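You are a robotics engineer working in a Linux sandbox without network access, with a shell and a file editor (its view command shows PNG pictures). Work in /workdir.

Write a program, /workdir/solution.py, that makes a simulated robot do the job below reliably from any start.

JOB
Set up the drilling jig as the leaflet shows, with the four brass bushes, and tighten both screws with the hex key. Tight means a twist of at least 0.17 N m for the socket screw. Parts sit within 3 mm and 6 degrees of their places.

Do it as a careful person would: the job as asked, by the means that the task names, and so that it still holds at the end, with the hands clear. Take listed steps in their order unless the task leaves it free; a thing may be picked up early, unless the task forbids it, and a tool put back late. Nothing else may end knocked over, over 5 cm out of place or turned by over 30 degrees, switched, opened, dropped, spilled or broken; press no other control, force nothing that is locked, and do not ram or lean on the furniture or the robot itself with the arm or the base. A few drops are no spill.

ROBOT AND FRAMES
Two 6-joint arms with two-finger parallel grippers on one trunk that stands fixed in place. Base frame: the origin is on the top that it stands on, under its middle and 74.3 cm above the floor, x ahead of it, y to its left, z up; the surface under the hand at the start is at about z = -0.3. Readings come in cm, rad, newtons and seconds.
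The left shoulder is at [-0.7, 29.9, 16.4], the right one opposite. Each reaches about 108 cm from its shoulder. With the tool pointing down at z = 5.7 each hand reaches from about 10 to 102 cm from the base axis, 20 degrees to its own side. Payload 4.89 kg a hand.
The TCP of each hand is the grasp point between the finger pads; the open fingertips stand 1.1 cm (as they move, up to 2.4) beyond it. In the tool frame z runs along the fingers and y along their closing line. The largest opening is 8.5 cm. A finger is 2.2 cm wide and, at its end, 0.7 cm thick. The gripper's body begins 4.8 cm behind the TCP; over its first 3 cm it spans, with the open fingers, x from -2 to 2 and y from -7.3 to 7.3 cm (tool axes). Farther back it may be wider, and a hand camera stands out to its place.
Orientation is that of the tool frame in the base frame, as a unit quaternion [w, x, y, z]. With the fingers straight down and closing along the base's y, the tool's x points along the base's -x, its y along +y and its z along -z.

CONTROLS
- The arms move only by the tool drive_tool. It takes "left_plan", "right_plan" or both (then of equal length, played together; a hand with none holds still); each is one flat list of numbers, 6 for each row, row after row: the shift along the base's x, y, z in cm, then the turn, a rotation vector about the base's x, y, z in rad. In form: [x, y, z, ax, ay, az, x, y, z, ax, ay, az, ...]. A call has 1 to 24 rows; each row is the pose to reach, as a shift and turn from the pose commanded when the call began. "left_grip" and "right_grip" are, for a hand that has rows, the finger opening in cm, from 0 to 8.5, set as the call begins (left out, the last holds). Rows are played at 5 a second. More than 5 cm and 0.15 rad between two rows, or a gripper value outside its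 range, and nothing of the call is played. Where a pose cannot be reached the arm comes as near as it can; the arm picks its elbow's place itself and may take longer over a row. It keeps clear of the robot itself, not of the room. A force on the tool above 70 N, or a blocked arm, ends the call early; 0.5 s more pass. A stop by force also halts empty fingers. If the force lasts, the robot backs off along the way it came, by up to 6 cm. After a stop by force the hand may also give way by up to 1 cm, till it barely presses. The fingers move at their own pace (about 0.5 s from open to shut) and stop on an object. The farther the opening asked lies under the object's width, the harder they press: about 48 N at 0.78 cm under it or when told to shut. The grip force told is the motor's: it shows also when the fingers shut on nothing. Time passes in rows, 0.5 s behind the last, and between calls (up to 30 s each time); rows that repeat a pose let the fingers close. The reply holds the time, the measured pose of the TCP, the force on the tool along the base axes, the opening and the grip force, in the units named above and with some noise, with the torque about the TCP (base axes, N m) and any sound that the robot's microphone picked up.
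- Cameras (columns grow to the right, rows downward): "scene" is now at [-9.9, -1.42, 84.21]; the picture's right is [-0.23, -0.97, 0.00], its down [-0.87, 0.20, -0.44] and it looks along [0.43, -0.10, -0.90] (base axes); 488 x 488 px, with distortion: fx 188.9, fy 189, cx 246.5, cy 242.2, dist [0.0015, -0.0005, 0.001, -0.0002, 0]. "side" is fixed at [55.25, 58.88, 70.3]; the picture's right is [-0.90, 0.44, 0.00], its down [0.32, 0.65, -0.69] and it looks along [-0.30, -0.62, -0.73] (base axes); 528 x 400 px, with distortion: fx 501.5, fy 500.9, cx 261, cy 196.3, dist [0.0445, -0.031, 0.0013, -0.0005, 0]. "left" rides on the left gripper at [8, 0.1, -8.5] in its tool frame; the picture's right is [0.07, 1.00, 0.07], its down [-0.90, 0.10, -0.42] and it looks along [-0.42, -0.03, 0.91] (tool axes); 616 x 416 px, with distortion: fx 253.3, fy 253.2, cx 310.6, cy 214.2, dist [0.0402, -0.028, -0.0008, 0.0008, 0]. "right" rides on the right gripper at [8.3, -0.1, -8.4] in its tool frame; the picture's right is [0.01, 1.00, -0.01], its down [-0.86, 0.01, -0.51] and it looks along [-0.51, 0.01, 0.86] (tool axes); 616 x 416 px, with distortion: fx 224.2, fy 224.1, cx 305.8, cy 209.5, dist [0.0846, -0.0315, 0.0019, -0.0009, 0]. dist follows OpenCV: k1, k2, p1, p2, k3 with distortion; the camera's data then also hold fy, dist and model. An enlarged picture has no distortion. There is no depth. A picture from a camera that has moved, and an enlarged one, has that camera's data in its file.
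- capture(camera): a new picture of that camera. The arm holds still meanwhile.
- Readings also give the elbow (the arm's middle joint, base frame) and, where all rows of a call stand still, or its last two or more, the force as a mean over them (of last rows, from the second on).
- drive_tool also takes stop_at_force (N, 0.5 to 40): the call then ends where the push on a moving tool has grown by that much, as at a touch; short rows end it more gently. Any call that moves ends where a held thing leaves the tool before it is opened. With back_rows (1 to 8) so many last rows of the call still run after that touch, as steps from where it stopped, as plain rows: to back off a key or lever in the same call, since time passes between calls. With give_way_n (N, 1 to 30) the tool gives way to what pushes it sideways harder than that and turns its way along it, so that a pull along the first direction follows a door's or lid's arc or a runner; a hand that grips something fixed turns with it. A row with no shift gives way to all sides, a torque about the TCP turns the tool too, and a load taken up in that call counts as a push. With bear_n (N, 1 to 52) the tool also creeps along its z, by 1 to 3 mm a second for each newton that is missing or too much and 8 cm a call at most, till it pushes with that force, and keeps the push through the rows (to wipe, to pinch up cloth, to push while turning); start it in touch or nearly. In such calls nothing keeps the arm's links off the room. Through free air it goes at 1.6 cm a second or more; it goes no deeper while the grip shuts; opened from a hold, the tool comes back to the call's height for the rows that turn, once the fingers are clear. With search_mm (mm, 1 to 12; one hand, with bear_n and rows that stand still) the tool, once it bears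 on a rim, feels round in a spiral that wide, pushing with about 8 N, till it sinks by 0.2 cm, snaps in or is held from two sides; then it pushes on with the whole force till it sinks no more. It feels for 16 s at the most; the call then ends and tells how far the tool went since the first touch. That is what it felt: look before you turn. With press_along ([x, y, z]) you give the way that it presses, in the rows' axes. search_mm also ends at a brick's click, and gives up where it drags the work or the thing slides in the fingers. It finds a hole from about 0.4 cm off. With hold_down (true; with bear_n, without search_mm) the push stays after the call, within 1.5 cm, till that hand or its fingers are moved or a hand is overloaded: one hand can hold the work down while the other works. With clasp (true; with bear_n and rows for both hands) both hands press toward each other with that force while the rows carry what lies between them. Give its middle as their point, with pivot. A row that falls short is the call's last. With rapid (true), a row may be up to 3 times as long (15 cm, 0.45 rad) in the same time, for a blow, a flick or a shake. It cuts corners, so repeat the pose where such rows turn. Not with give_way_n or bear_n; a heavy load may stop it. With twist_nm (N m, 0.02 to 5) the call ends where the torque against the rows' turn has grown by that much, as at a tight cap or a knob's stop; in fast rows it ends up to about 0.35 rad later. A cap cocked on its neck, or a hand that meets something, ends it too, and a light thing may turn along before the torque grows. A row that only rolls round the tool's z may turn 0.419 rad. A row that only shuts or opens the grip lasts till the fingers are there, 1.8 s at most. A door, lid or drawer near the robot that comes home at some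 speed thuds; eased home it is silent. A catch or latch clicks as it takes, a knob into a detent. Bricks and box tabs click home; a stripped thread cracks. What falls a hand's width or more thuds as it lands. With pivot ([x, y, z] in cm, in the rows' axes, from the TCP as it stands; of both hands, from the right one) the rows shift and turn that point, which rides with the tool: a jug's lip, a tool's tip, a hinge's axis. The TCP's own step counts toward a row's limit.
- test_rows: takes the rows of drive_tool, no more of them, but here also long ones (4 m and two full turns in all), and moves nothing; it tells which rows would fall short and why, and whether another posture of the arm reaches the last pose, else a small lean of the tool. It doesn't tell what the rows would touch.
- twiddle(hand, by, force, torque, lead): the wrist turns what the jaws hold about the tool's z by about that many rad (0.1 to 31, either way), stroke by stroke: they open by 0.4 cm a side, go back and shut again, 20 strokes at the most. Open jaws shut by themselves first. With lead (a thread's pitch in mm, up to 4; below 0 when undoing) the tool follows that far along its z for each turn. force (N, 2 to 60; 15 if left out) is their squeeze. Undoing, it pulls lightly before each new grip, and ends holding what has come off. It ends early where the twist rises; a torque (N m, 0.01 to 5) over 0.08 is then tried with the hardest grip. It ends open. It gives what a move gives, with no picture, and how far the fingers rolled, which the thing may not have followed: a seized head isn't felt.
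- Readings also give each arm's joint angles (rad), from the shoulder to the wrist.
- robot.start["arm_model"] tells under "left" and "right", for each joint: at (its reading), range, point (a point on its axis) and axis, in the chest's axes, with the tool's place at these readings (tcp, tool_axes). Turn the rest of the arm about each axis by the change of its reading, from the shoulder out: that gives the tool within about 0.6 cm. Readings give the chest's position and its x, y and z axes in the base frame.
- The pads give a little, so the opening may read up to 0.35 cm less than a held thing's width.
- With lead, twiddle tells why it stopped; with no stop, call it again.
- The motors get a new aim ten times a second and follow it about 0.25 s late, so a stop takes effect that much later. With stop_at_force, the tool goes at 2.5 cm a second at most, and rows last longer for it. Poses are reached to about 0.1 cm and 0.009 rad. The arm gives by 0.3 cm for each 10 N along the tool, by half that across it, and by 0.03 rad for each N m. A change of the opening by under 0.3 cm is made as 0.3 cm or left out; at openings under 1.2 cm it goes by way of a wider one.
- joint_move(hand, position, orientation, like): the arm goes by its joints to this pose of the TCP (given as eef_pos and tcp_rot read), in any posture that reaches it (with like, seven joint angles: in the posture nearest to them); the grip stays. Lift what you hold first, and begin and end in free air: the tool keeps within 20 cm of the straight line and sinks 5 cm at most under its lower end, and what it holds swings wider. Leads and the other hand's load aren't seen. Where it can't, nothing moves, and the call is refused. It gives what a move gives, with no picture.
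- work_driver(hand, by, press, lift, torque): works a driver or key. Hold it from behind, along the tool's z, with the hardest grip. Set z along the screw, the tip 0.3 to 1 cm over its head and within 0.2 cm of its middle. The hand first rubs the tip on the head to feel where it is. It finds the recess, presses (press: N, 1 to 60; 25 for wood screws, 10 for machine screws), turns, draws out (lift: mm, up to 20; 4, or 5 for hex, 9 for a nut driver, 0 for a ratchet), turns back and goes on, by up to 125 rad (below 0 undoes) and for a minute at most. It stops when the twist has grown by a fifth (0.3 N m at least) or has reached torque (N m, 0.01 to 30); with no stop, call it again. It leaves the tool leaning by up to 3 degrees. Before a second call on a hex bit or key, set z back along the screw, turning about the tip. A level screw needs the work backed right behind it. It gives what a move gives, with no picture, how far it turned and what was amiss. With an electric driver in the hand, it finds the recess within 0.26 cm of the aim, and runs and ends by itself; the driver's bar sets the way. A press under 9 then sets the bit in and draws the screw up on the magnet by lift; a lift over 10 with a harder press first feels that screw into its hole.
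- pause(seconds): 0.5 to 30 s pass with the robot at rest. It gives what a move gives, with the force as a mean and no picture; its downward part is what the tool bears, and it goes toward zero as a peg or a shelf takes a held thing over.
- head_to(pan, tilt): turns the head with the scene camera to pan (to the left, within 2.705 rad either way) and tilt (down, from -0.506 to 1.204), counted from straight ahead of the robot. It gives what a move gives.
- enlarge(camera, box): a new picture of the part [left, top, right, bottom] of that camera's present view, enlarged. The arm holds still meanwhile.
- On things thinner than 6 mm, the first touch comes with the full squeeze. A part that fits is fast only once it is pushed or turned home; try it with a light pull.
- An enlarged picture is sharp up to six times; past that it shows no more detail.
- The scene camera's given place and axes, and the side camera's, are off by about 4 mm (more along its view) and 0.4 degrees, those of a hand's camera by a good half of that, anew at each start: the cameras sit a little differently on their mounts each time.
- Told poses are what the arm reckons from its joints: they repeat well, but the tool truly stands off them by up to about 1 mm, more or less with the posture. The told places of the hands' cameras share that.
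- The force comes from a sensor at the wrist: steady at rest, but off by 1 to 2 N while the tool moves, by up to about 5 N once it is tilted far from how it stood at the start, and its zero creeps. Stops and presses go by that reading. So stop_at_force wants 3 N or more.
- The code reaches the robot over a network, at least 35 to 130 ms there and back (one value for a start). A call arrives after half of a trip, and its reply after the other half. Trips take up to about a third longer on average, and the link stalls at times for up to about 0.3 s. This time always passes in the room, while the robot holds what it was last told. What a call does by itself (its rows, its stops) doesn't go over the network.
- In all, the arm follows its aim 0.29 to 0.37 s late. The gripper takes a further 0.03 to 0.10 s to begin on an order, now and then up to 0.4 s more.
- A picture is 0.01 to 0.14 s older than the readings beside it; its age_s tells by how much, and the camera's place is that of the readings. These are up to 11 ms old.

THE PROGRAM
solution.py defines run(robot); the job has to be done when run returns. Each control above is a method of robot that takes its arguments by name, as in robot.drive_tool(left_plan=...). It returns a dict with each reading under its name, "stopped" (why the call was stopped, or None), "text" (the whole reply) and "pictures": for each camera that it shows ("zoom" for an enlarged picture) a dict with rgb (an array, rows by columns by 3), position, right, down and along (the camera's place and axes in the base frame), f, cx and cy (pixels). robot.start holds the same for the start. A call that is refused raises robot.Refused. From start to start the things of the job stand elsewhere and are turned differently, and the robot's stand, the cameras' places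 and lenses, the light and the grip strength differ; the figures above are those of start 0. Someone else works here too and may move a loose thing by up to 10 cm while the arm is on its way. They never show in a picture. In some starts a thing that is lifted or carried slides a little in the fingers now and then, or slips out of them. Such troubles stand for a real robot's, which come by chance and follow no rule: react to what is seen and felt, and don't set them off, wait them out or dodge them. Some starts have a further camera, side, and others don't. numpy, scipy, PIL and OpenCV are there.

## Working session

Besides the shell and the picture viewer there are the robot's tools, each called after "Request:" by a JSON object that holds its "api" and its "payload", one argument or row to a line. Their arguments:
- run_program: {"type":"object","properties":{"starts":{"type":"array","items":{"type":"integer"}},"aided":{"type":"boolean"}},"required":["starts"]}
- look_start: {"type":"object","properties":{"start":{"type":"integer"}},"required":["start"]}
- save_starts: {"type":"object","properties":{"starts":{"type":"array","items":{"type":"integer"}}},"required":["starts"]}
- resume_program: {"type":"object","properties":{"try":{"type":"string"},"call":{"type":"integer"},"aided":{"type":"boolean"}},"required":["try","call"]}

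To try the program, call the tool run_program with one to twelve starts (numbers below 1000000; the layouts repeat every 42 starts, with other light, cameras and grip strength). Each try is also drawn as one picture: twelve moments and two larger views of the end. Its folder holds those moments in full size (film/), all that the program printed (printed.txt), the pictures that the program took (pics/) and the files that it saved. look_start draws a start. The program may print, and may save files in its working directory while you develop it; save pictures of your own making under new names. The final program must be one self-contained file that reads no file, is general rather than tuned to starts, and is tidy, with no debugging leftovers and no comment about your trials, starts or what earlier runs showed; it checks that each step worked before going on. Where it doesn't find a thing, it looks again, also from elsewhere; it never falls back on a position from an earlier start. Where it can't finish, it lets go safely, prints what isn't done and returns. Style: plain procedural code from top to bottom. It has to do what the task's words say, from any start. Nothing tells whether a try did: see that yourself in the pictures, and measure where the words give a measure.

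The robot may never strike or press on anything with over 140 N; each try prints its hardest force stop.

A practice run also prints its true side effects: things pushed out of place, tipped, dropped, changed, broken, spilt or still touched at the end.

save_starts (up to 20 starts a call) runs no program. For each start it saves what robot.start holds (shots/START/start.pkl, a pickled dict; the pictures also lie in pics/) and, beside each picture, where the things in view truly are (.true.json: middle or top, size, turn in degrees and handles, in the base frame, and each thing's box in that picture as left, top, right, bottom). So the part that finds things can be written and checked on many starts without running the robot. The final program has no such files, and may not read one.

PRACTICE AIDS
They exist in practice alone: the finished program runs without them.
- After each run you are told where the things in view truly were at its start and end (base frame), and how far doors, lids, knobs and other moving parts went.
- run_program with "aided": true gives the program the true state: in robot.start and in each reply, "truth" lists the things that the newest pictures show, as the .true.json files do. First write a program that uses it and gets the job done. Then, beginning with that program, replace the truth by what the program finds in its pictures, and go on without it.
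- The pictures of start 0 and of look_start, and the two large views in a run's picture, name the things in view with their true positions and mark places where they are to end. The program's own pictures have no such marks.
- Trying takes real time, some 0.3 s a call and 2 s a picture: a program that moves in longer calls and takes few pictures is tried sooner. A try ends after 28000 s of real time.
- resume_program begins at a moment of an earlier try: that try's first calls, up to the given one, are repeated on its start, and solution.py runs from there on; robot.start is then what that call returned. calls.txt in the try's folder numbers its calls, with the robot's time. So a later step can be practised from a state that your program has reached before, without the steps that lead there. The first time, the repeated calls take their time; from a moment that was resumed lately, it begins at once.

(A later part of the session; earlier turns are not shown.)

```bash
cd /workdir && cat src/e_finding.py src/f_moving.py
```

```text
# ---------------------------------------------------------------- finding things in pictures

# How a thing can lie on a flat top, the usual way first: the height of its middle, and its turn.
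RESTS = {"jig": [(JIG_TOP, 0 * X)], "holder": [(2.0, 0 * X)], "leaflet": [(0.0, 0 * X)], "plate": [(0.6, 0 * X)],
         "fence": [(0.7, 0 * X), (1.6, np.pi / 2 * X)], "stop": [(0.8, 0 * X), (1.1, np.pi / 2 * Y)],
         "screw": [(0.51, 1.47 * Y)], "key": [(0.65, 1.5 * X)],
         "bush": [(0.8, np.pi / 2 * Y), (1.15, 0 * X), (1.15, np.pi * Y)]}
CERTAIN = 0.2
TABLE_BACK = -7


def merit(thing):
    return thing.match * min(2.5 * thing.seen, thing.seen + 0.5, 1)


def right_colour(thing, view):
    """Checks the colour inside the outline; a loose screw has to be greyer than the table on both sides."""
    inside = thing_balls(thing)
    if thing.kind == "screw" and not thing.seat:
        side = unit(np.cross(thing.T[:3, 2], thing.T[:3, 3] - view.eye))
        across = np.outer([-0.9, -0.2, -0.1, 0, 0.1, 0.2, 0.9], side)
        tone = sample(view.tone, project(view.lens, view.T, inside[:, None, :3] + across))
        grey = tone[..., 2] - tone[..., 0]
        greyer = np.median(grey[:, 1:-1].mean(1, keepdims=True) - grey[:, [0, -1]], 0) > 0.03
        return greyer.any() and all(greyer | hidden(thing.T[:3, 3] + across[[0, -1]], view.eye, thing.screens, 0.4))
    inside = inside[inside[:, 3] == inside[0, 3], :3]
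    points = np.vstack([inside + 0.55 * side for side in (X, -X, Y, -Y)])
    red, green, blue = np.median(sample(view.tone, project(view.lens, view.T, points)), 0)
    glares = red > np.log(280)
    return {"plate": blue - red > 0.15, "stop": red - green > 0.3, "fence": abs(red - blue) < 0.35,
            "key": green - blue > 0.35, "bush": glares or (red - blue > 0.45 and green - blue > 0.2)}.get(thing.kind, True)


def evidence(thing, view):
    """How well a picture bears a thing out: above 0 it is credible, above CERTAIN beyond doubt."""
    coloured = right_colour(thing, view)
    if thing.kind == "screw" and not thing.seat:
        model = new_thing("screw", pose(-thing.T[:3, 3] * (1, 1, 0)) @ thing.T, thing.scale)
        return merit(thing) + likely_blobs(model, view, thing.T[:3, 3], (0, 0), thing.screens, 1, [0])[0][0] + 0.2 * coloured - 0.75
    return merit(thing) - {"screw": 0.35, "key": 0.45, "bush": 0.55, "holder": 0.55}.get(thing.kind, 0.6) - (not coloured)


def likeliest(things, view):
    """The thing that a picture bears out best; None if none of them is credible."""
    rated = [(evidence(thing, view), thing) for thing in things if thing]
    return max(((rate + 0.15 * bool(thing.seat), thing) for rate, thing in rated if rate > 0), key=lambda pair: pair[0], default=(0, None))[1]


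def reversed_thing(thing):
    return new_thing(thing.kind, stepped(thing.T, np.r_[0 * UP, np.pi * UP]), thing.scale)


def matches(model, view, centre, half, screens, count=4, size_play=0.0, yaws=None):
    """The poses at which a resting model fits a picture, the best first."""
    shape = SHAPES[model.kind]
    if yaws is None:
        yaws = np.arange(0, 2 * np.pi, min(2 * shape.step / max(solid.half.max() for solid in shape.solids), 0.2))
    found = [fit(new_thing(model.kind, T, model.scale), [view], [0.5, 0.5, 0.05, 0, 0, 0.08], screens, reach=1.5 * shape.step, size_play=size_play)
             for T in likely_places(model, view, centre, half, screens, count, yaws)]
    return sorted(found, key=merit, reverse=True)


def resting(kind, scale, level, way=0):
    height, turn = RESTS[kind][way]
    return new_thing(kind, pose((level + height * scale) * UP, turn), scale)


def apart(things, spacing):
    """Keeps, of things that lie closer together than the spacing, only the first."""
    kept = []
    for thing in things:
        if all(norm(thing.T[:3, 3] - other.T[:3, 3]) > spacing for other in kept):
            kept.append(thing)
    return kept


def seated(kind, seat):
    thing = new_thing(kind, seat_pose(seat), seat.support.scale)
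    thing.seat = seat
    return thing


def fit_freely(thing, view, screens):
    """Fits a thing that may lean on something."""
    for reach in (0.9, 0.4):
        thing = fit(thing, [view], [0.5, 0.5, 0.8, 0.15, 0.15, 0.1], screens, reach=reach)
    return thing


def find_on_table(world, kind, view, centre, half, spare=(), least=0.0):
    """Things of this kind that lie on the table as usual within the given part of a picture, the likeliest first."""
    model, screens = resting(kind, world.scale, world.floor), solids_around(world, *spare) + world.room * (kind == "screw")
    found = matches(model, view, centre, half, screens, (8 if kind == "holder" else 4) * (2 if max(half) > 30 else 1))
    if kind == "screw":
        blobs = [new_thing(kind, T, world.scale) for _, T in likely_blobs(model, view, centre, half, screens, 5, np.arange(32) * np.pi / 16)]
        found += [fit(guess, [view], [0.3, 0.3, 0.05, 0, 0, 0.08], screens, reach=0.25) for guess in blobs + list(map(reversed_thing, blobs))]
    found = [thing for thing in found if thing.T[0, 3] > TABLE_BACK and evidence(thing, view) > least]
    found.sort(key=lambda thing: -evidence(thing, view))
    if kind == "holder":
        found.sort(key=lambda holder: not right_colour(seated("key", *seats_on(holder, "key")), view))
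    return apart(found, 2.5)


def find_in_seat(world, kind, view, seat, spare=()):
    play = [0.12, 0.12, 0.08, 0, 0, 0 if kind in ("screw", "bush") else 0.2 if kind == "key" else 0.01]
    found = fit(seated(kind, seat), [view], play, solids_around(world, *spare), reach=0.25)
    found.seat = seat
    return found


def find(world, kind, view, centre, half, spare=()):
    """The likeliest thing of this kind in part of a picture, however it lies and on whatever; None if there is none."""
    found = find_on_table(world, kind, view, centre, half, spare)[:1]
    if kind != "holder" and not (found and evidence(found[0], view) > CERTAIN):
        screens = solids_around(world, *spare)
        near = [t for t in world.things if t.kind in ("jig", "holder", "plate") and t not in spare and norm(t.T[:3, 3] - centre) < max(half) + 14]
        tops = [(world.floor, centre, half)] + [(t.T[2, 3] + solids_of(t)[0].half[2], t.T[:3, 3], (11, 11)) for t in near]
        for (level, middle, size), way in itertools.product(tops, range(len(RESTS[kind]))):
            guesses = matches(resting(kind, world.scale, level, way), view, middle, size, screens)
            feet = np.array([(*guess.T[:2, 3], level) for guess in guesses])
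            borne = (level == world.floor) | (np.abs(np.min([distance(solid, feet) for solid in screens], 0)) < 0.2)
            found += list(itertools.compress(guesses, borne))
            if kind not in ("screw", "bush"):
                found += [thing for thing in (fit_freely(guess, view, screens) for guess in guesses[:2]) if merit(thing) > merit(guesses[0]) + 0.1]
        found += [find_in_seat(world, kind, view, seat, spare) for t in near for seat in seats_on(t, kind) if not occupant(world, seat)]
    return likeliest([thing for thing in found if thing.T[0, 3] > TABLE_BACK], view)


def table_edge(world, views, heading):
    """A wall along the clearest straight change of colour, looking from the jig in the given direction."""
    best = 0, None
    for turn in np.arange(-0.2, 0.21, 0.02):
        frame = world.jig.T @ pose(-JIG_TOP * UP, (heading + turn) * UP)
        grid = apply(frame, grid_over((55, 0), (32, 45), 0.5)[:, ::4])
        jumps, counts = 0, 20
        for view in views:
            tone = sample(view.tone, project(view.lens, view.T, grid))
            seen = in_sight(view, grid.reshape(-1, 3), solids_around(world), 2).reshape(grid.shape[:2]) & (grid[..., 0] > -5)
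            seen = seen[3:] & seen[:-3]
            jumps = jumps + (np.clip(tone[3:] - tone[:-3], -0.15, 0.15) * seen[..., None]).sum(1)
            counts = counts + seen.sum(1)
        score = norm(jumps - 0.7 * jumps.mean(1, keepdims=True), axis=1) / counts
        spans = apply(inv(frame), grid[:-3, 0])[:, 0] + 0.75
        score[spans < apply(inv(frame), [item.T[:3, 3] for item in world.things + FEET])[:, 0].max() + 4] = 0
        if score.max() >= best[0]:
            best = score.max(), frame @ pose((spans[score.argmax()] + 50) * X)
    return Solid(best[1], np.array([50, 300, 300]), False, 0.0)


def clutter(world, view):
    """Boxes round whatever else stands on the table."""
    grid = grid_over((30, world.jig.T[1, 3]), (32, 110), 0.5)
    slope = np.hypot(*(norm(s, axis=2) for s in view.slopes))
    points = grid.reshape(-1, 3)
    open_table = in_sight(view, points, solids_around(world) + BASE_PLATES, 2) & (np.min([distance(s, points) for s in world.room], 0) > 3)
    marks = (sample(slope, project(view.lens, view.T, grid)) > 0.11) & open_table.reshape(grid.shape[:2])
    marks = cv2.morphologyEx(marks.astype("u1"), cv2.MORPH_CLOSE, np.ones((9, 9)))
    boxes = []
    for contour in cv2.findContours(marks, cv2.RETR_EXTERNAL, cv2.CHAIN_APPROX_SIMPLE)[0]:
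        (j, i), (width, length), angle = cv2.minAreaRect(contour)
        if cv2.contourArea(contour) > 200:
            boxes.append(box(grid[0, 0] + (i / 2, j / 2, 0), (length / 2 + 1, width / 2 + 1, 24), -np.radians(angle) * UP))
    return boxes


# ---------------------------------------------------------------- moving

class Trouble(Exception):
    """A step did not go as expected; looking again and repeating it may help."""


def read(world, reply):
    for arm in world.arms:
        w, *xyz = reply[arm.hand + "_tcp_rot"]
        arm.T = pose(reply[arm.hand + "_eef_pos"], Rotation.from_quat([*xyz, w]).as_rotvec())
        arm.q = np.delete(reply[arm.hand + "_joint angles"], 2)
        arm.opening = min(reply[arm.hand + "_opening"], 8.5)
        arm.twist = reply[arm.hand + "_torque"][2]
        if arm.held:
            arm.held.T = arm.T @ arm.grip
    return reply


def plan_for(arm, poses):
    return {arm.hand + "_plan": np.concatenate([step_between(arm.aim, T) for T in poses]).tolist()}


def drive(world, arm, poses, **options):
    """Plays poses as rows. Rows count from the pose last commanded, so that is kept track of as the arm's aim."""
    reply = read(world, world.robot.drive_tool(**plan_for(arm, poses), **options))
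    miss = step_between(poses[-1], arm.T)
    arrived = not reply["stopped"] and "bear_n" not in options and norm(miss) < 0.15
    arm.aim = stepped(poses[-1], miss / 4) if arrived else arm.T
    return reply


def straight(A, B, stride=2.0):
    step = step_between(A, B)
    count = min(int(max(norm(step[:3]) / stride, norm(step[3:]) / 0.1)) + 1, 23)
    return [stepped(A, step * k / count) for k in range(1, count + 1)]


def follow(world, arm, poses):
    for first in range(0, len(poses), 23):
        part = poses[first:first + 23]
        verdict = world.robot.test_rows(**plan_for(arm, part))["text"]
        if "fall short" in verdict:
            raise Trouble(verdict)
        reply = drive(world, arm, part + part[-1:])
        if reply["stopped"] or norm(step_between(arm.T, part[-1])) > 1:
            raise Trouble(reply["stopped"] or "the arm fell short")


def shift_to(world, arm, T):
    follow(world, arm, straight(arm.T, T))


def feel_to(world, arm, T, force=8, stride=0.5):
    """Goes straight to a pose but stops at a touch; tells whether it got there."""
    return not drive(world, arm, straight(arm.T, T, stride), stop_at_force=force)["stopped"]


def set_fingers(world, arm, opening):
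    drive(world, arm, [arm.aim] * 3, **{arm.hand + "_grip": float(np.clip(opening, 0, 8.5))})


def joint_rows(hand, waypoints, pace=1.0):
    rows = []
    for a, b in zip(waypoints, waypoints[1:]):
        T = arm_links(hand, np.linspace(a, b, 31))[0]
        steps = np.array([step_between(A, B) for A, B in zip(T, T[1:])])
        count = int(30 / pace * max(norm(steps[:, :3], axis=1).max() / 4, norm(steps[:, 3:], axis=1).max() / 0.125)) + 1
        rows += list(arm_links(hand, np.linspace(a, b, count + 1)[1:])[0])
    return rows


def load_balls(thing, grip):
    return thing_balls(new_thing(thing.kind, grip, thing.scale))


def tool_balls(arm):
    return np.vstack([hand_balls(arm.opening)] + ([load_balls(arm.held, arm.grip)] if arm.held else []))


def travel(world, arm, q):
    """Takes an arm to a posture by a clear way, slowly if it carries something."""
    for _ in range(0 if np.isnan(q).any() else 4):
        waypoints = route(world, arm, q, tool_balls(arm))
        if waypoints is not None:
            arm.trail += list(waypoints[1:])
            return follow(world, arm, joint_rows(arm.hand, waypoints, 0.55 if arm.held else 1))
    raise Trouble("no clear way for the arm")


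def fold_up(world, arm):
    """Takes an arm up over its own foot, before anything is known about the room."""
    upright = np.r_[arm.q[0], UPRIGHT[1:5], arm.q[5]]
    inward = np.r_[max(arm.q[0], 0.2), upright[1:5], 0]
    folded = np.r_[max(arm.q[0], 0.7), PARKED[1:]]
    lifted = raised(arm.T, 8)
    follow(world, arm, straight(arm.T, lifted, 4) + straight(lifted, arm_links(arm.hand, upright)[0][0], 4)
           + joint_rows(arm.hand, [upright, inward, folded, PARKED]))


def park(world, *arms):
    for arm in arms:
        if np.abs(arm.q - PARKED).max() > 0.1:
            travel(world, arm, PARKED)
```

```bash
cd /workdir && cat src/g_looking.py src/h_grasps.py
```

```text
# ---------------------------------------------------------------- looking

def scene_view(world, picture):
    robot = MAST + FEET + [solid for arm in world.arms for solid in arm_solids(arm.hand, arm.q)]
    return new_view(picture, screens=robot)


def sharp_picture(world, wide):
    """The middle of the table as one picture, put together from enlarged parts of the scene camera's view."""
    lens, size = wide.lens, np.array(wide.rgb.shape[1::-1])
    corners = np.clip(project(lens, wide.T, world.middle + [(x, y, 0) for x in (-32, 30) for y in (-58, 58)]), 0, size)
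    tile = size * max(int(np.ceil(size[0] / 6)), int(lens["f"] * size[0] / 1000)) // size[0]
    count = np.minimum(np.ceil(np.ptp(corners, axis=0) / tile - 0.3), size // tile).astype(int)
    first = np.clip((corners.min(0) + corners.max(0) - count * tile) / 2, 0, size - count * tile).astype(int)
    whole = None
    for index in map(np.array, np.ndindex(*count)):
        part = world.robot.enlarge(camera="scene", box=np.r_[first + tile * index, first + tile * (index + 1)].tolist())["pictures"]["zoom"]
        height, width, _ = part["rgb"].shape
        whole = whole or dict(part, rgb=np.tile(part["rgb"], (count[1], count[0], 1)))
        (left, top), k = index * (width, height), whole["f"] / part["f"]
        warp = np.array([[k, 0, whole["cx"] - left - k * part["cx"]], [0, k, whole["cy"] - top - k * part["cy"]]])
        whole["rgb"][top:top + height, left:left + width] = cv2.warpAffine(part["rgb"], warp, (width, height), borderMode=cv2.BORDER_REPLICATE)
    return whole


def hand_view(world, arm, centre=None, radius=99):
    """A picture from a hand's camera, enlarged round the given place."""
    size = np.array(arm.lens["rgb"].shape[1::-1])
    camera = arm.T @ arm.camera
    share = 1 if centre is None else max(2 * radius * arm.lens["f"] / max(apply(inv(camera), centre)[2], 5) / size[1], 1 / 5)
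    if share > 0.9:
        picture = world.robot.capture(camera=arm.hand)["pictures"][arm.hand]
    else:
        corner = np.clip(project(arm.lens, camera, centre) - share * size / 2, 0, (1 - share) * size)
        picture = world.robot.enlarge(camera=arm.hand, box=np.r_[corner, corner + share * size].astype(int).tolist())["pictures"]["zoom"]
    return new_view(picture, arm.mount, finger_solids(arm) + MAST + FEET)


def viewpoints(world, arm, targets, span, lean=0.5):
    """Clear postures in which the hand's camera faces a target from about the given distance, and its poses there."""
    turns = Rotation.from_euler("zxy", world.random.uniform(-1, 1, (len(targets), 3)) * [np.pi, lean, lean] + [0, 0, np.pi])
    poses = np.tile(np.eye(4), (len(targets), 1, 1))
    poses[:, :3, :3] = turns.as_matrix()
    poses[:, :3, 3] = targets - turns.apply(apply(arm.camera, np.outer(span * world.random.uniform(1, 1.3, len(targets)), (0, -0.1, 1))))
    q = joints_for(arm.hand, poses)
    clear = clearance(world, arm, q, tool_balls(arm)) > 3
    return q[clear], poses[clear] @ arm.camera


def good_viewpoints(world, arm, thing, span):
    q, cameras = viewpoints(world, arm, np.tile(thing.T[:3, 3], (500, 1)), span)
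    points = thing_balls(thing)[:, :3]
    points = points[::len(points) // 20 + 1] + 0.7 * UP
    screens = solids_around(world, thing) + MAST + FEET
    screens = [solid for solid in screens if distance(solid, thing.T[:3, 3]) < span]
    shown = np.array([1 - hidden(points, camera[:3, 3], screens).mean() for camera in cameras[:120]])
    good = np.flatnonzero(shown > max(0.8 * shown.max(initial=0), 0.3))
    return q[good], cameras[good]


def calibrate(world, arm):
    """Finds how the hand's camera sits on its mount by looking at one large thing from near and far and all sides.

    The first time, this also gives the size of the parts and the height of the table.
    """
    large = [thing for thing in world.things if thing.kind in ("jig", "plate", "fence", "holder")]
    for thing in sorted(large, key=lambda thing: (not (thing.kind == "plate" and thing.seat), thing is not world.jig)):
        stations = [good_viewpoints(world, arm, thing, span) for span in (32, 16)]
        if min(len(q) for q, _ in stations) >= 8:
            break
    else:
        raise Trouble(f"the {arm.hand} hand reaches nothing to check its camera on")
    first = not any(other.calibrated for other in world.arms)
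    screens, views = solids_around(world, thing), []
    arm.mount = np.eye(4)
    for q, cameras in stations * 4:
        change = norm(cameras[:, None, :3, :3] - [view.T[:3, :3] for view in views or [arm]], axis=(2, 3))
        travel(world, arm, q[np.argmax(change.min(1) - 3 * np.maximum(change[:, -1] - 1.3, 0))])
        views.append(hand_view(world, arm, thing.T[:3, 3], 12))
        if len(views) == 1:
            model = resting(thing.kind, world.scale, thing.T[2, 3] - RESTS[thing.kind][0][0] * world.scale)
            found = matches(model, views[0], thing.T[:3, 3], (11, 11), screens, size_play=0.03)[0]
            found.scale = world.scale
        found = fit(found, views, [0.5, 0.5, 0.4 if first else 0.05, 0, 0, 0.03], screens, reach=0.5, size_play=0.02 * first, mount_play=1)
        arm.mount = arm.mount @ found.mount
        for view in views:
            view.T = view.T @ found.mount
            view.eye = view.T[:3, 3]
    log("   cal", brief(found), "%.4f" % found.scale, step_between(np.eye(4), arm.mount) * [1, 1, 1, 57, 57, 57])
    if found.match < 0.5:
        raise Trouble(f"the {arm.hand} camera's pictures don't agree")
    thing.T, arm.calibrated = found.T, True
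    if first:
        floor = found.T[2, 3] - RESTS[thing.kind][0][0] * found.scale
        for other in world.things:
            if other.kind != "leaflet":
                other.T, other.scale = other.T if other is thing else raised(other.T, floor - world.floor), found.scale
        world.scale, world.floor = found.scale, floor


def make_ready(world, arm):
    park(world, *(other for other in world.arms if other is not arm))
    world.arms.sort(key=lambda other: other is not arm)
    if not arm.calibrated:
        calibrate(world, arm)


def look_at(world, thing, span=20):
    """Brings a hand's camera to where it sees the thing well, and tells which arm that is."""
    for arm in world.arms:
        q, _ = good_viewpoints(world, arm, thing, span)
        if len(q) >= 3:
            make_ready(world, arm)
            travel(world, arm, q[np.argmin(norm((q - arm.q) * JOINT_LEVERS, axis=1))])
            return arm
    forget(world, thing)
    raise Trouble(f"no hand can look at the {thing.kind}")


def move_thing(world, thing, T):
    thing.T = T
    for other in world.things:
        if other.seat and other.seat.support is thing and thing.kind == "holder":
            other.T = seat_pose(other.seat)


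def add_thing(world, thing):
    world.things.append(thing)
    world.room[2:] = [solid for solid in world.room[2:] if distance(solid, thing.T[:3, 3]) > -1 or solid.half[:2].max() > extent(thing) + 2]
    if thing.kind == "holder" and not any(other.kind == "key" for other in world.things):
        world.things.append(seated("key", *seats_on(thing, "key")))
    return thing


def forget(world, thing):
    world.last_seen[thing.kind] = thing.T[:3, 3]
    world.things = [other for other in world.things if other is not thing and not (other.seat and other.seat.support is thing)]


def refresh(world, view, things):
    """Checks in a picture that loose things are still where they were, and follows those that have been moved."""
    for thing in things:
        found = fit(thing, [view], [0.3, 0.3, 0.03, 0, 0, 0.05], solids_around(world, thing), reach=0.25)
        if found.seen < 0.45 or norm(thing.T[:3, 3] - view.eye) > 38:
            continue
        if evidence(found, view) < CERTAIN:
            found = likeliest([found, find(world, thing.kind, view, thing.T[:3, 3], (12, 12), [thing])], view)
        if found:
            twin = SHAPES[thing.kind].turns == 2 and found.T[:3, 0] @ thing.T[:3, 0] < 0
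            move_thing(world, thing, found.T @ spin(np.pi * twin))
            thing.seat = found.seat
        else:
            forget(world, thing)


def loose_things(world, *kinds):
    held = [arm.held for arm in world.arms]
    return [t for t in world.things if t.kind not in ("jig", "leaflet") and not t.seat and t not in held and (not kinds or t.kind in kinds)]


def search_by_hand(world, kind, looks):
    """Goes over the table with the hands' cameras, first where the scene camera can't see."""
    cells = grid_over(world.middle, (34, 66), 3).reshape(-1, 3) + (world.floor + 0.5) * UP
    screens = solids_around(world) + MAST + FEET + world.room
    cells = cells[np.min([distance(solid, cells) for solid in screens], 0) > 1]
    behind_leaflet = hidden(cells, world.overview.eye, [s for t in world.things if t.kind == "leaflet" for s in solids_of(t)])
    unseen = ~in_sight(world.overview, cells, solids_around(world), 1.5) & ~behind_leaflet
    doubt = np.where(unseen, 1, 0.06) * np.exp(-(norm(cells - world.jig.T[:3, 3], axis=1) / 55) ** 4)
    if kind in world.last_seen:
        doubt += 5 * np.exp(-(norm((cells - world.last_seen.pop(kind))[:, :2], axis=1) / 12) ** 2)
    for _ in range(looks):
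        options = []
        for rank, arm in enumerate(world.arms):
            q, cameras = viewpoints(world, arm, world.random.choice(cells, 200, p=doubt / doubt.sum()), 30)
            for posture, camera in zip(q[:25], cameras):
                pixels = project(arm.lens, camera, cells)
                shown = np.all(np.abs(pixels - (arm.lens["cx"], arm.lens["cy"] - 0.1 * arm.lens["f"])) < np.array([0.55, 0.33]) * arm.lens["f"], 1)
                shown[shown] = ~hidden(cells[shown], camera[:3, 3], screens, 0.5) & (norm(cells[shown] - camera[:3, 3], axis=1) < 45)
                options.append((doubt[shown].sum() / (1 + rank), arm, posture, shown))
        _, arm, posture, shown = max(options, key=lambda option: option[0])
        make_ready(world, arm)
        travel(world, arm, posture)
        view = hand_view(world, arm, apply(arm.T @ arm.camera, (0, -3, 30)), 14 if kind in ("screw", "bush", "stop") else 99)
        found = find(world, kind, view, cells[shown].mean(0), (26, 26))
        if found:
            view = hand_view(world, arm, found.T[:3, 3], extent(found) + 3)
            found = find(world, kind, view, found.T[:3, 3], (3, 3))
        if found and evidence(found, view) > CERTAIN / 2:
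            return found
        doubt[shown] *= 0.03
    raise Trouble(f"no {kind} is to be seen")


def survey(world):
    """Finds the leaflets, the jig, the loose things and the walls with the scene camera."""
    at_start = scene_view(world, world.robot.start["pictures"]["scene"])
    for arm in world.arms:
        fold_up(world, arm)
    wide = scene_view(world, world.robot.capture(camera="scene")["pictures"]["scene"])
    world.middle = np.array([28, wide.eye[1] - wide.T[1, 2] * wide.eye[2] / wide.T[2, 2], 0])
    boards = [board for scale in np.arange(0.98, 1.15, 0.03) for board in
              matches(resting("leaflet", scale, world.floor), wide, world.middle + (28, 25, 0), (25, 85), [], 6, 0.03, np.arange(-2.2, -0.9, 0.06))]
    world.things = apart([board for board in sorted(boards, key=merit, reverse=True) if merit(board) > 0.7], 30)
    world.overview = scene_view(world, sharp_picture(world, wide))
    world.jig = max((jig for scale in (0.945, 1, 1.055) for jig in
                     matches(resting("jig", scale, world.floor), world.overview, world.middle, (24, 48), solids_around(world), 4, 0.03)), key=merit)
    if evidence(world.jig, world.overview) < 0:
        raise Trouble("the jig is not to be seen")
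    world.scale = world.jig.scale
    world.things.append(world.jig)
    for kind in ("holder", "plate", "fence", "stop"):
        for thing in (find_on_table(world, kind, world.overview, world.middle, (32, 64))
                      or find_on_table(world, kind, at_start, world.middle, (32, 64)))[:1]:
            add_thing(world, thing)
    world.room = [table_edge(world, [wide, at_start], heading) for heading in (0, np.pi / 2)]
    world.room += clutter(world, wide)
    world.things += find_on_table(world, "screw", world.overview, world.middle, (32, 64), least=CERTAIN)[:2]


# ---------------------------------------------------------------- planning grasps

# point: what comes between the pads. reach: how far below it the fingers go. cost: how much worse than the best grip.
Grip = namedtuple("Grip", "point axis width reach cost")

ALL_ROUND = [apply(spin(a), Y) for a in np.arange(6) * np.pi / 6]
GRIPS = {
    "fence": [Grip(x * X, Y, 3.2, 0.42, abs(x) / 3) for x in range(-8, 9, 2)],
    "plate": [Grip(x * X, Y, 5.6, 0.38, abs(x) / 3) for x in range(-6, 7, 2)],
    "stop": [Grip(y * Y, X, 2.2, 0.5, abs(y) / 3) for y in (0, -1.4, 1.4)] + [Grip(0 * X, Y, 5.6, 0.5, 0.6)],
    "screw": [Grip(1.7 * UP, axis, 1.3, 0.5, 0) for axis in ALL_ROUND],
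    "bush": [Grip(0.7 * UP, axis, 1.6, 0.45, 0) for axis in ALL_ROUND],
    "key": [Grip(4.5 * UP, X, 7.2, 2.8, 0)],
}

# Further grips, for things that have fallen into a corner or lean on something.
RESCUE_GRIPS = {
    "fence": [Grip(x * X, Y, 3.2, -0.15, 1) for x in (-8, -4, 0, 4, 8)]
             + [Grip(x * X + y * Y, UP, 1.4, 0.6, abs(x) / 6) for x in (-9, -4, 0, 4, 9) for y in (-1, 1)],
    "plate": [Grip(x * X, Y, 5.6, -0.15, 1) for x in (-7, -3, 0, 3, 7)]
             + [Grip(x * X + y * Y, UP, 1.2, 0.7, abs(x) / 6) for x in (-7, -4, 0, 4, 7) for y in (-2.1, 0, 2.1)],
    "stop": [Grip(0 * X, X, 2.2, -0.2, 1), Grip(0 * X, Y, 5.6, -0.2, 1)] + [Grip(y * Y, UP, 1.6, 0.4, 1) for y in (-2, 0, 2)],
    "screw": [Grip(z * UP, axis, 0.8, 0.3, 1) for z in (-1.6, -0.7) for axis in ALL_ROUND]
             + [Grip(y * Y, unit(np.array([0.1, skew, 1])), 4.2, 0.3, 1.5 + abs(y)) for y in (-0.5, 0, 0.5) for skew in (-0.2, 0, 0.2)],
    "bush": [Grip(0 * UP, UP, 2.3, 0.3, 1)],
    "key": [Grip(4.5 * UP, X, 7.2, 0.6, 1), Grip(4.5 * UP, Y, 2.0, 1.0, 1), Grip(0.5 * UP, X, 0.66, 0.3, 2)],
}


def grasps(thing, grip, tilts, up):
    """Tool poses that take a thing by this grip, leaning from up by each of the tilts about the closing line."""
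    poses = []
    for y in np.outer((1, -1), thing.T[:3, :3] @ grip.axis):
        for tilt in tilts if abs(y[2]) < 0.9 else ():
            z = apply(pose(turn=tilt * y), unit((y @ up) * y - up))
            x = np.cross(y, z)
            reach = grip.reach * thing.scale
            from_edge = min(1.1, 0.5 * reach / (abs(np.sin(tilt)) + 1e-6))
            from_tip = (reach - from_edge * abs(np.sin(tilt))) / np.cos(tilt)
            T = pose(apply(thing.T, grip.point * thing.scale) + np.sign(x[2]) * (1.1 - from_edge) * x
                     - (fingertip(grip.width * thing.scale) - from_tip) * z)
            T[:3, :3] = np.c_[x, y, z]
            poses.append(T)
    return np.reshape(poses, (-1, 4, 4))


def backed(T, share=1.0):
    """The poses from which the tool comes in to, and leaves, the given ones."""
    T = np.array(T)
    T[..., :3, 3] += share * (2 * UP - 5.5 * T[..., :3, 2])
    return T


def seatings(kind, seat):
    """All the poses in which a thing sits properly in a seat; on the table, also those from which it tips into them."""
    count = 24 if kind in ("screw", "bush") or seat.support.kind == "plate" else 1
    turns = [spin(2 * np.pi * k / count) for k in range(count)] + [pose(turn=np.pi * axis) for axis in (X, Y, UP) if kind in ("fence", "stop")]
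    if seat.support.kind == "table" and kind in ("fence", "plate", "stop"):
        half = SHAPES[kind].solids[0].half
        turns += [pose(np.median(half) * abs(np.sin(lean)) * UP, lean * np.eye(3)[half.argmax()]) @ T for lean in (-0.8, 0.8) for T in turns]
    return seat_pose(seat) @ np.array(turns)


def letting_go(thing, seat):
    """Where the fingers let go: they would meet the plate before a screw is down, so it slides the last of the way."""
    early = 0.6 if seat.support.kind == "table" else 1.3 * (thing.kind == "screw")
    return Seat(seat.support, tuple(seat.place + early * seat.support.T[2, :3]), max(seat.depth - early, 0))


def pose_costs(world, arm, thing, poses, opening, rise):
    """How awkward it is to work with the fingers at each of these poses; infinite where it can't be done."""
    balls = hand_balls(opening)
    q = joints_for(arm.hand, poses)
    gap = np.where(poses[:, 2, 2] < -0.34, clearance(world, arm, q, balls, [thing], True), -9)
    for way, close in ((backed(poses, 0.2), True), (backed(poses), False), (raised(poses, rise + 4), False)):
        open_ = gap > 0
        gap[open_] = np.minimum(gap[open_], clearance(world, arm, joints_for(arm.hand, way[open_]), balls, [thing], close))
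    near_limit = np.maximum(0.3 - np.minimum(q - JOINT_LOW, JOINT_HIGH - q), 0).sum(1)
    return np.where(gap > 0, 4 * np.exp(-np.abs(gap) / 0.7) + 3 * near_limit + 1.2 * np.arccos(np.clip(-poses[:, 2, 2], -1, 1)) ** 2, np.inf)


def best_seating(world, arm, thing, held, width, seat):
    """The cheapest way to bring a thing, held in the given way, into a seat: its cost and the tool's pose."""
    poses = seatings(thing.kind, seat) @ inv(held)
    costs = pose_costs(world, arm, thing, poses, width + 0.6, seat.depth)
    above = clearance(world, arm, joints_for(arm.hand, raised(poses, seat.depth + 4)), load_balls(thing, held), [thing])
    costs[above < 0.3] = np.inf
    return costs.min(), poses[costs.argmin()]


def grasp_options(world, thing, grips, tilts, up):
    options = []
    for rank, arm in enumerate(world.arms):
        for grip, room in itertools.product(grips, (1.4, 0.6)):
            poses = grasps(thing, grip, tilts, up)
            width = grip.width * thing.scale
            opening = min(width + room, 8.5)
            costs = pose_costs(world, arm, thing, poses, opening, thing.seat.depth if thing.seat else 0)
            costs += grip.cost + 0.8 * rank + 0.3 / room + 0.5 * np.abs(poses[:, 2, :2]).sum(1) + 0.05 * world.random.random(len(poses))
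            options += [SimpleNamespace(cost=cost, arm=arm, held=inv(T) @ thing.T, width=width, opening=opening)
                        for cost, T in zip(costs, poses) if np.isfinite(cost)]
    return sorted(options, key=lambda option: option.cost)


def choose_grasp(world, thing, seats):
    """The arm and grasp with which a thing can best be taken and brought to the seats; None if there is none."""
    if thing.kind in ("screw", "bush"):
        thing.T = thing.T @ spin(np.arctan2(-thing.T[2, 1], 1e-6 - thing.T[2, 0]))
    driving = thing.kind == "key" and seats[0].support.kind == "plate"
    tilts, up = ([0], thing.T[:3, 2]) if driving else (np.arange(-8, 9) * 0.15, UP)
    best, best_cost = None, np.inf
    for grips in (GRIPS[thing.kind], RESCUE_GRIPS[thing.kind]):
        for option in grasp_options(world, thing, grips, tilts, up):
            if option.cost + 0.4 * len(seats) > best_cost:
                break
            option.total = option.cost + 1.5 * sum(best_seating(world, option.arm, thing, option.held, option.width, seat)[0] for seat in seats)
            if option.total < best_cost:
                best, best_cost = option, option.total
        if best_cost < 4 or seats[0].support.kind not in ("table", "holder"):
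            break
    return best


def extent(thing):
    return norm(thing_balls(thing)[:, :3] - thing.T[:3, 3], axis=1).max() + 1.5


def free_stands(world, thing):
    return [seat for holder in loose_things(world, "holder") for seat in seats_on(holder, thing.kind) if not occupant(world, seat)]


def table_seats(world, thing, ways):
    """Free places on the table where a thing can be laid down in the given ways, the best first."""
    cells = grid_over((34, world.jig.T[1, 3]), (18, 40), 3).reshape(-1, 3) + world.floor * UP
    solids = solids_around(world, thing) + MAST + FEET + BASE_PLATES + world.room
    room = np.min([distance(solid, cells) for solid in solids], 0) - extent(thing)
    stretch = np.min([np.abs(norm(cells - SHOULDER * MIRROR[arm.hand], axis=1) - 55) + 10 * rank for rank, arm in enumerate(world.arms)], 0)
    order = np.argsort(stretch / 4 - np.minimum(room, 11))
    spots = [new_thing("table", pose(cell), 1) for cell in cells[order][(room > 0)[order] & in_sight(world.overview, cells[order], solids)]]
    return [Seat(new_thing("table", spot.T @ spin(yaw) @ resting(thing.kind, thing.scale, 0, way).T, 1), (0, 0, 0), 0)
            for spot in apart(spots, 10)[:4] for way in ways for yaw in np.arange(8) * np.pi / 4]


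def halfway_seat(world, thing, seats, to_beat):
    """A place to which a thing can be brought, and from which it can be grasped well."""
    actual, best = (thing.T, thing.seat), None
    for spot in free_stands(world, thing) + table_seats(world, thing, [0]):
        thing.T, thing.seat = seat_pose(spot), spot
        onward = choose_grasp(world, thing, seats)
        thing.T, thing.seat = actual
        there = onward and onward.total < to_beat and choose_grasp(world, thing, [letting_go(thing, spot)])
        if there and there.total + onward.total < to_beat:
            best, to_beat = spot, there.total + onward.total
            if to_beat < there.cost + 3:
                break
    return best
```

```bash
cd /workdir && cat src/i_handling.py src/z_run.py
```

```text
# ---------------------------------------------------------------- picking and placing

def inspect(world, arm, thing):
    """Looks at a thing and its neighbours from where the hand is, and corrects their poses."""
    refresh(world, hand_view(world, arm), [other for other in loose_things(world) if norm(other.T[:3, 3] - thing.T[:3, 3]) < 20])
    if thing in world.things:
        view, screens = hand_view(world, arm, thing.T[:3, 3], extent(thing) + 1), solids_around(world, thing)
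        guesses = [thing] + [reversed_thing(thing)] * (thing.kind == "screw")
        play = [0.3, 0.3, 0.05, 0, 0, 0 if thing.kind == "bush" and thing.seat else 0.1]
        found = max((fit(guess, [view], play, screens, reach=reach) for guess in guesses for reach in (0.15, 0.3, 0.5)), key=merit)
        if thing.kind == "key" and thing.seat:
            found.T[:3, 3] = seat_pose(thing.seat)[:3, 3]
            found = fit(found, [view], [0.03, 0.03, 0.03, 0.04, 0.04, 0.05], screens, found.T @ pose(-3.8 * UP), reach=0.6)
        if thing.kind not in ("screw", "bush") and not thing.seat:
            leaning = fit_freely(found, view, screens)
            found = leaning if merit(leaning) > merit(found) + 0.1 else found
        log("    inspect", brief(found), "%.2f" % evidence(found, view))
        if evidence(found, view) > -0.1 * (thing.kind == "screw"):
            thing.T = found.T
            return
        forget(world, thing)
    raise Trouble(f"the {thing.kind} is not where it was seen")


def sight_key(world, arm):
    """Swings the held key's model about its handle till it ends where the dark shaft does, seen against three backgrounds."""
    scale, camera_side = arm.held.scale, np.sign(arm.grip[0, 1])
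    hinge = pose(4.5 * scale * UP)
    grips = [arm.grip @ hinge @ pose(turn=camera_side * swing * X) @ inv(hinge) for swing in np.linspace(-0.2, 0.2, 201)]
    tips = np.array([apply(grip, [scale * np.array([x, 0.3 * camera_side, -5.6]) for x in (-0.55, 0, 0.55)]) for grip in grips])
    ends, start = [], arm.T
    for aside in (1.3, -1.3, 0):
        shift_to(world, arm, start @ pose(aside * Y))
        view = hand_view(world, arm, apply(arm.T, tips[100, 1]), 3)
        left, shaft, right = sample(view.tone, project(view.lens, view.T, apply(arm.T, tips))).mean(2).T
        rise = np.roll(shaft, -3) - np.roll(shaft, 3)
        end = np.argmax(np.cumsum(np.clip(np.minimum(left, right) - shaft - 0.1, -0.1, 0.1)) + 3 * rise)
        ends.append(end if 20 < end < 195 and rise[end] > 0.06 else 100)
    log("   sight", ends)
    arm.grip = grips[sorted(ends)[1]]
    arm.held.T = arm.T @ arm.grip


def measure_grip(world, arm, view=None):
    """Sees how the thing lies in the fingers."""
    thing, is_key = arm.held, arm.held.kind == "key"
    if arm.opening < 0.3:
        raise Trouble(f"the {thing.kind} is not in the fingers")
    view = view or hand_view(world, arm, thing.T[:3, 3], extent(thing))
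    frame = arm.T @ pose((fingertip(arm.opening) - 0.5) * UP)
    play = [0, 0.02, 0.2, 0.005, 0, 0] if is_key else [0.1, 0.05, 0.1, 0.01, 0.05, 0.01]
    best = None
    for turn, slide in itertools.product([0] if is_key else (0, 0.12, -0.12, 0.25, -0.25), (0, 0.35, 0.7, 1.05, -0.35)):
        guess = new_thing(thing.kind, raised(frame @ pose(turn=turn * Y) @ inv(frame) @ thing.T, -slide), thing.scale)
        found = fit(guess, [view], play, solids_around(world, thing), frame, reach=0.25)
        if not best or found.match > best.match + 0.04:
            best = found
        if best.match > (0.65 if thing.kind == "screw" else 0.82):
            break
    if best.match < 0.3:
        raise Trouble(f"the {thing.kind} lies badly in the fingers")
    thing.T, arm.grip = best.T, inv(arm.T) @ best.T
    return best


def pick(world, thing, seats):
    """Takes a thing so that it can be brought to the seats, and tells which arm holds it."""
    for _ in range(4):
        plan = choose_grasp(world, thing, seats)
        if not plan:
            raise Trouble(f"there is no way to grasp the {thing.kind}")
        arm = plan.arm
        make_ready(world, arm)
        set_fingers(world, arm, plan.opening)
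        travel(world, arm, joints_for(arm.hand, backed(thing.T @ inv(plan.held)))[0])
        inspect(world, arm, thing)
        tool = thing.T @ inv(plan.held)
        off = step_between(arm.T, backed(tool))
        if norm(off[:3]) < 2 and norm(off[3:]) < 0.3 and pose_costs(world, arm, thing, tool[None], plan.opening, 0)[0] < plan.cost + 0.5:
            break
    else:
        raise Trouble(f"the {thing.kind} does not lie still")
    shift_to(world, arm, backed(tool, 0.45))
    arrived = feel_to(world, arm, tool, 6, 0.3)
    if norm(arm.T[:3, 3] - tool[:3, 3]) > 0.35:
        raise Trouble(f"the fingers met something beside the {thing.kind}")
    if arrived and thing.kind == "screw":
        feel_to(world, arm, raised(tool, -0.35), 4, 0.08)
        log("    deeper", arm.T[2, 3] - tool[2, 3])
    set_fingers(world, arm, 0)
    if abs(arm.opening - plan.width + 0.1) > 0.3:
        set_fingers(world, arm, plan.opening)
        raise Trouble(f"the fingers missed the {thing.kind}")
    rise = thing.seat.depth if thing.seat else 0
    arm.held, arm.grip, thing.seat = thing, inv(arm.T) @ thing.T, None
    if not feel_to(world, arm, raised(arm.aim, rise + 4), 40):
        raise Trouble(f"the {thing.kind} did not come up")
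    measure_grip(world, arm)
    return arm


def aligned(thing, seat):
    """The pose in the seat that is nearest to how a thing is turned now."""
    poses = seatings(thing.kind, seat)
    T = poses[np.argmax((poses[:, :3, :3] * thing.T[:3, :3]).sum((1, 2)))]
    return T @ spin(step_between(T, thing.T)[5]) if len(poses) > 4 else T


def carry_to(world, arm, seat):
    """Brings the held thing well above a seat, and gives the tool's pose for setting it in."""
    cost, tool = best_seating(world, arm, arm.held, arm.grip, arm.opening, seat)
    if np.isinf(cost):
        raise Trouble(f"the {arm.held.kind} can't be brought to its place as it is held")
    if norm(step_between(arm.T, tool)[[0, 1, 3, 4, 5]]) > 0.6:
        travel(world, arm, joints_for(arm.hand, raised(tool, seat.depth + 4))[0])
    return tool


def line_up(world, arm, seat):
    """Brings the held thing just above a seat, seeing both in one picture."""
    thing, support = arm.held, seat.support
    carry_to(world, arm, seat)
    measure_grip(world, arm)
    if support in loose_things(world):
        refresh(world, hand_view(world, arm), [support])
        if support not in world.things:
            raise Trouble(f"the {support.kind} is not where it was seen")
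        carry_to(world, arm, seat)
    if thing.kind == "key":
        sight_key(world, arm)
    for gap in (1.5, 0.4, 0.4, 0.4):
        shift_to(world, arm, raised(aligned(thing, seat), seat.depth + gap) @ inv(arm.grip))
        view = hand_view(world, arm, seat_pose(seat)[:3, 3] + seat.depth * UP, extent(thing) + 1)
        measure_grip(world, arm, view)
        found = fit(support, [view], [0.15, 0.15, 0.08, 0, 0, 0.01], solids_around(world, support), reach=0.3)
        if found.match < 0.4:
            raise Trouble(f"the {support.kind} is not where it was seen")
        move_thing(world, support, found.T)
        off = step_between(thing.T, aligned(thing, seat))
        log("   off", off * [1, 1, 1, 57, 57, 57], brief(found))
        if gap < 1 and norm(off[:2]) < 0.12 and norm(off[3:]) < 0.025:
            break
    shift_to(world, arm, raised(aligned(thing, seat), seat.depth + 0.3) @ inv(arm.grip))


def lower(world, arm, seat):
    """Slides the held thing down into its seat, feeling for the way in where it catches; tells whether it is down."""
    thing, bottom = arm.held, seat_pose(seat)[2, 3]
    feel_to(world, arm, raised(aligned(thing, seat), -0.4) @ inv(arm.grip), 6, 0.2)
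    for _ in range(3):
        gap = thing.T[2, 3] - bottom
        log("   gap", gap)
        if gap < 0.2:
            break
        drive(world, arm, [arm.aim] * 5, bear_n=12, search_mm=3, press_along=[0, 0, -1])
        feel_to(world, arm, raised(arm.T, min(bottom - 0.4 - thing.T[2, 3], 0)), 10, 0.2)
        if thing.T[2, 3] - bottom > gap - 0.15:
            break
    log("   gap end", thing.T[2, 3] - bottom)
    return thing.T[2, 3] - bottom < 0.3


def release(world, arm):
    arm.held = None
    set_fingers(world, arm, arm.opening + 0.65)
    shift_to(world, arm, backed(arm.T))


def confirm(world, arm, thing, seat):
    """Looks whether a thing sits in its seat."""
    view = hand_view(world, arm, seat_pose(seat)[:3, 3], extent(thing) + 2)
    found = find_in_seat(world, thing.kind, view, seat, [thing])
    off = step_between(seat_pose(seat), found.T)
    log("   confirm", brief(found), off)
    if evidence(found, view) < 0 or abs(off[2]) > 0.25:
        forget(world, thing)
        raise Trouble(f"the {thing.kind} is not seen in its place")
    thing.T, thing.seat = found.T, seat


def put(world, arm, seat):
    """Sets the held thing into a seat or down on the table, and lets go."""
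    thing = arm.held
    if seat.support.kind == "table":
        feel_to(world, arm, raised(carry_to(world, arm, letting_go(thing, seat)), -1.3), 5, 0.25)
        return release(world, arm)
    for _ in range(3):
        line_up(world, arm, letting_go(thing, seat))
        if lower(world, arm, letting_go(thing, seat)):
            release(world, arm)
            return confirm(world, arm, thing, seat)
        feel_to(world, arm, raised(arm.T, seat_pose(seat)[2, 3] + seat.depth + 3 - thing.T[2, 3]), 40)
    raise Trouble(f"the {thing.kind} does not go in")


def fetch(world, thing, seats):
    """Picks a thing up; if it lies awkwardly, it is first put somewhere better."""
    seats = [letting_go(thing, seat) for seat in seats]
    plan = choose_grasp(world, thing, seats)
    if not plan or plan.total > 4 + len(seats):
        inspect(world, look_at(world, thing), thing)
        plan = choose_grasp(world, thing, seats)
    if not plan or plan.total > 4 + len(seats):
        spot = halfway_seat(world, thing, seats, plan.total - 1.5 if plan else np.inf)
        if spot:
            put(world, pick(world, thing, [letting_go(thing, spot)]), spot)
    return pick(world, thing, seats)


# ---------------------------------------------------------------- the job

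# In N m. The job asks for 0.17; the margin covers the wrist sensor's error.
WORKING_TWIST, SURE_TWIST = 0.3, 0.28


def take_stock(world, holder):
    """Sees what the holder's seats have in them; a seat that can't be seen is taken to hold some other bush."""
    arm = look_at(world, holder, 24)
    refresh(world, hand_view(world, arm), [holder])
    if holder not in world.things:
        raise Trouble("the holder is not where it was seen")
    view = hand_view(world, arm, holder.T[:3, 3] + 2 * UP, 11)
    refresh(world, view, [holder])
    world.things = [thing for thing in world.things if thing.kind != "other bush"]
    for kind in ("key", "bush"):
        for seat in seats_on(holder, kind):
            found = find_in_seat(world, kind, view, seat)
            log("   stock", brief(found))
            if occupant(world, seat):
                continue
            if merit(found) > 0.45 and right_colour(found, view):
                world.things.append(found)
            elif kind == "bush" and (found.match > 0.45 or found.seen < 0.4):
                world.things.append(seated("other bush", seat))


def spare_things(world, kind):
    return [thing for thing in world.things if thing.kind == kind and (kind == "key" or not thing.seat or thing.seat.support.kind == "holder")]


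def locate(world, kind):
    """A thing of this kind that has not been built in yet, or else the one that a search turns up."""
    if kind in world.last_seen:
        with contextlib.suppress(Trouble):
            return add_thing(world, search_by_hand(world, kind, 5))
    for _ in range(2 * (kind in ("bush", "key"))):
        if not spare_things(world, kind):
            take_stock(world, locate(world, "holder"))
    known = spare_things(world, kind)
    return min(known, key=lambda thing: bool(thing.seat)) if known else add_thing(world, search_by_hand(world, kind, 14))


def free_hand(world):
    """Leaves the working hand empty and in free air; what it still holds goes back to its stand or on the table."""
    arm = world.arms[0]
    drive(world, arm, [arm.T])
    if arm.held and arm.opening < 0.3:
        forget(world, arm.held)
        arm.held = None
    if arm.T[2, 3] < 25 and clearance(world, arm, arm.q[None], tool_balls(arm))[0] < 1.5:
        if not feel_to(world, arm, raised(arm.T, 5) if arm.held else backed(arm.T), 25) and arm.held:
            forget(world, arm.held)
            release(world, arm)
    if arm.held:
        spots = free_stands(world, arm.held) + table_seats(world, arm.held, range(len(RESTS[arm.held.kind])))
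        put(world, arm, next((s for s in spots if best_seating(world, arm, arm.held, arm.grip, arm.opening, s)[0] < 5), spots[0]))


def persist(world, step, *arguments):
    """Repeats a step of the job till it works."""
    for attempt in range(8):
        try:
            if attempt:
                free_hand(world)
            return step(world, *arguments)
        except (Trouble, world.robot.Refused) as trouble:
            last = str(trouble)
            log("TROUBLE", last)
    raise Trouble(last)


def install(world, kind, seat):
    while not occupant(world, seat):
        arm = world.arms[0]
        if arm.held:
            put(world, arm, seat)
        else:
            thing = locate(world, kind)
            if thing in spare_things(world, kind) and not occupant(world, seat):
                fetch(world, thing, [seat])
    return occupant(world, seat)


def held_straight(arm):
    """Tells whether the key still lies along the tool's axis and deep enough between the pads."""
    tip, handle = apply(arm.grip, np.outer((-5.6, 4.5), arm.held.scale * UP))
    return max(norm(tip[:2]), norm(handle[:2])) < 0.6 and handle[2] < fingertip(arm.opening) - 0.8


def takes_twist(world, arm, idle):
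    """Turns the key on in small steps till the resting wrist feels the twist that is asked for; tells whether it did."""
    for _ in range(25):
        drive(world, arm, [arm.aim @ spin(0.025)] * 2)
        if arm.twist - idle > SURE_TWIST:
            log("   twist", arm.twist, idle, _)
            return True
    return False


def draw_out(world, arm, idle):
    """Takes the twist off the key and lifts it out of the screw."""
    for _ in range(6):
        if abs(arm.twist - idle) > 0.05:
            drive(world, arm, [arm.aim @ spin(-0.06 * np.sign(arm.twist - idle))] * 2)
        if feel_to(world, arm, arm.aim @ pose(-2.5 * UP), 20, 0.2):
            return
        drive(world, arm, [arm.aim] * 5, give_way_n=2)
    raise Trouble("the key did not come out of the screw")


def tighten(world, seat):
    """Turns a screw with the key till it is down on the plate and takes the twist."""
    for _ in range(8):
        arm = world.arms[0] if world.arms[0].held else fetch(world, locate(world, "key"), [seat])
        line_up(world, arm, seat)
        if not held_straight(arm):
            raise Trouble("the key lies askew in the fingers")
        idle = arm.twist
        log("   tip", apply(arm.grip, -5.6 * world.scale * UP), arm.grip[:2, 2] * 57)
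        reply = read(world, world.robot.work_driver(hand=arm.hand, by=40, press=10, lift=5, torque=WORKING_TWIST))
        arm.aim, at_stop = arm.T, arm.T
        firm = "twist" in str(reply["stopped"]) and takes_twist(world, arm, idle)
        draw_out(world, arm, idle)
        measure_grip(world, arm)
        log("   depth", (at_stop @ arm.grip)[2, 3] - seat_pose(seat)[2, 3], firm)
        if firm:
            return
    raise Trouble("the screw does not come tight")


def check_over(world, plate):
    """Looks at the parts that nothing holds down, and tells whether all of them are still in their places."""
    parts = [occupant(world, seat) for seat in seats_on(world.jig, "stop") + seats_on(plate, "bush")]
    for part in filter(None, parts):
        arm = look_at(world, part, 16)
        with contextlib.suppress(Trouble):
            confirm(world, arm, part, part.seat)
    return all(part in world.things for part in parts)


def get_bearings(world):
    world.arms.sort(key=lambda arm: abs(norm(world.jig.T[:3, 3] - SHOULDER * MIRROR[arm.hand]) - 50))
    make_ready(world, world.arms[0])
    locate(world, "bush")


def put_key_back(world):
    install(world, "key", *seats_on(locate(world, "holder"), "key"))


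def new_world(robot):
    arms = [SimpleNamespace(hand=hand, lens=robot.start["pictures"][hand], mount=np.eye(4), calibrated=False, held=None, trail=[])
            for hand in HANDS]
    world = SimpleNamespace(robot=robot, arms=arms, things=[], room=[], floor=-0.4, scale=1.0, last_seen={}, random=np.random.default_rng(0))
    read(world, robot.start)
    for arm in arms:
        arm.aim, arm.camera = arm.T, inv(arm.T) @ camera_pose(arm.lens)
    return world


def run(robot):
    world = new_world(robot)
    to_do = ["fence", "stop", "plate", "screws", "tightening", "key back in its holder", "bushes"]
    try:
        survey(world)
        persist(world, get_bearings)
        for kind in ("fence", "stop"):
            persist(world, install, kind, *seats_on(world.jig, kind))
            to_do.remove(kind)
        plate = persist(world, install, "plate", *seats_on(world.jig, "plate"))
        to_do.remove("plate")
        for seat in seats_on(plate, "screw"):
            persist(world, install, "screw", seat)
        to_do.remove("screws")
        for seat in seats_on(plate, "key"):
            persist(world, tighten, seat)
        to_do.remove("tightening")
        persist(world, put_key_back)
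        to_do.remove("key back in its holder")
        for _ in range(4):
            persist(world, install, "stop", *seats_on(world.jig, "stop"))
            for seat in seats_on(plate, "bush"):
                persist(world, install, "bush", seat)
            if persist(world, check_over, plate):
                break
        else:
            raise Trouble("a bush or the stop is not seen in its place")
        print("The jig is set up and both screws are tight.")
    except (Trouble, robot.Refused) as trouble:
        print(f"Not done: {', '.join(to_do)} ({trouble}).")
    try:
        persist(world, free_hand)
        persist(world, park, *world.arms)
    except Trouble as trouble:
        print(f"The arms are not folded away ({trouble}).")
```

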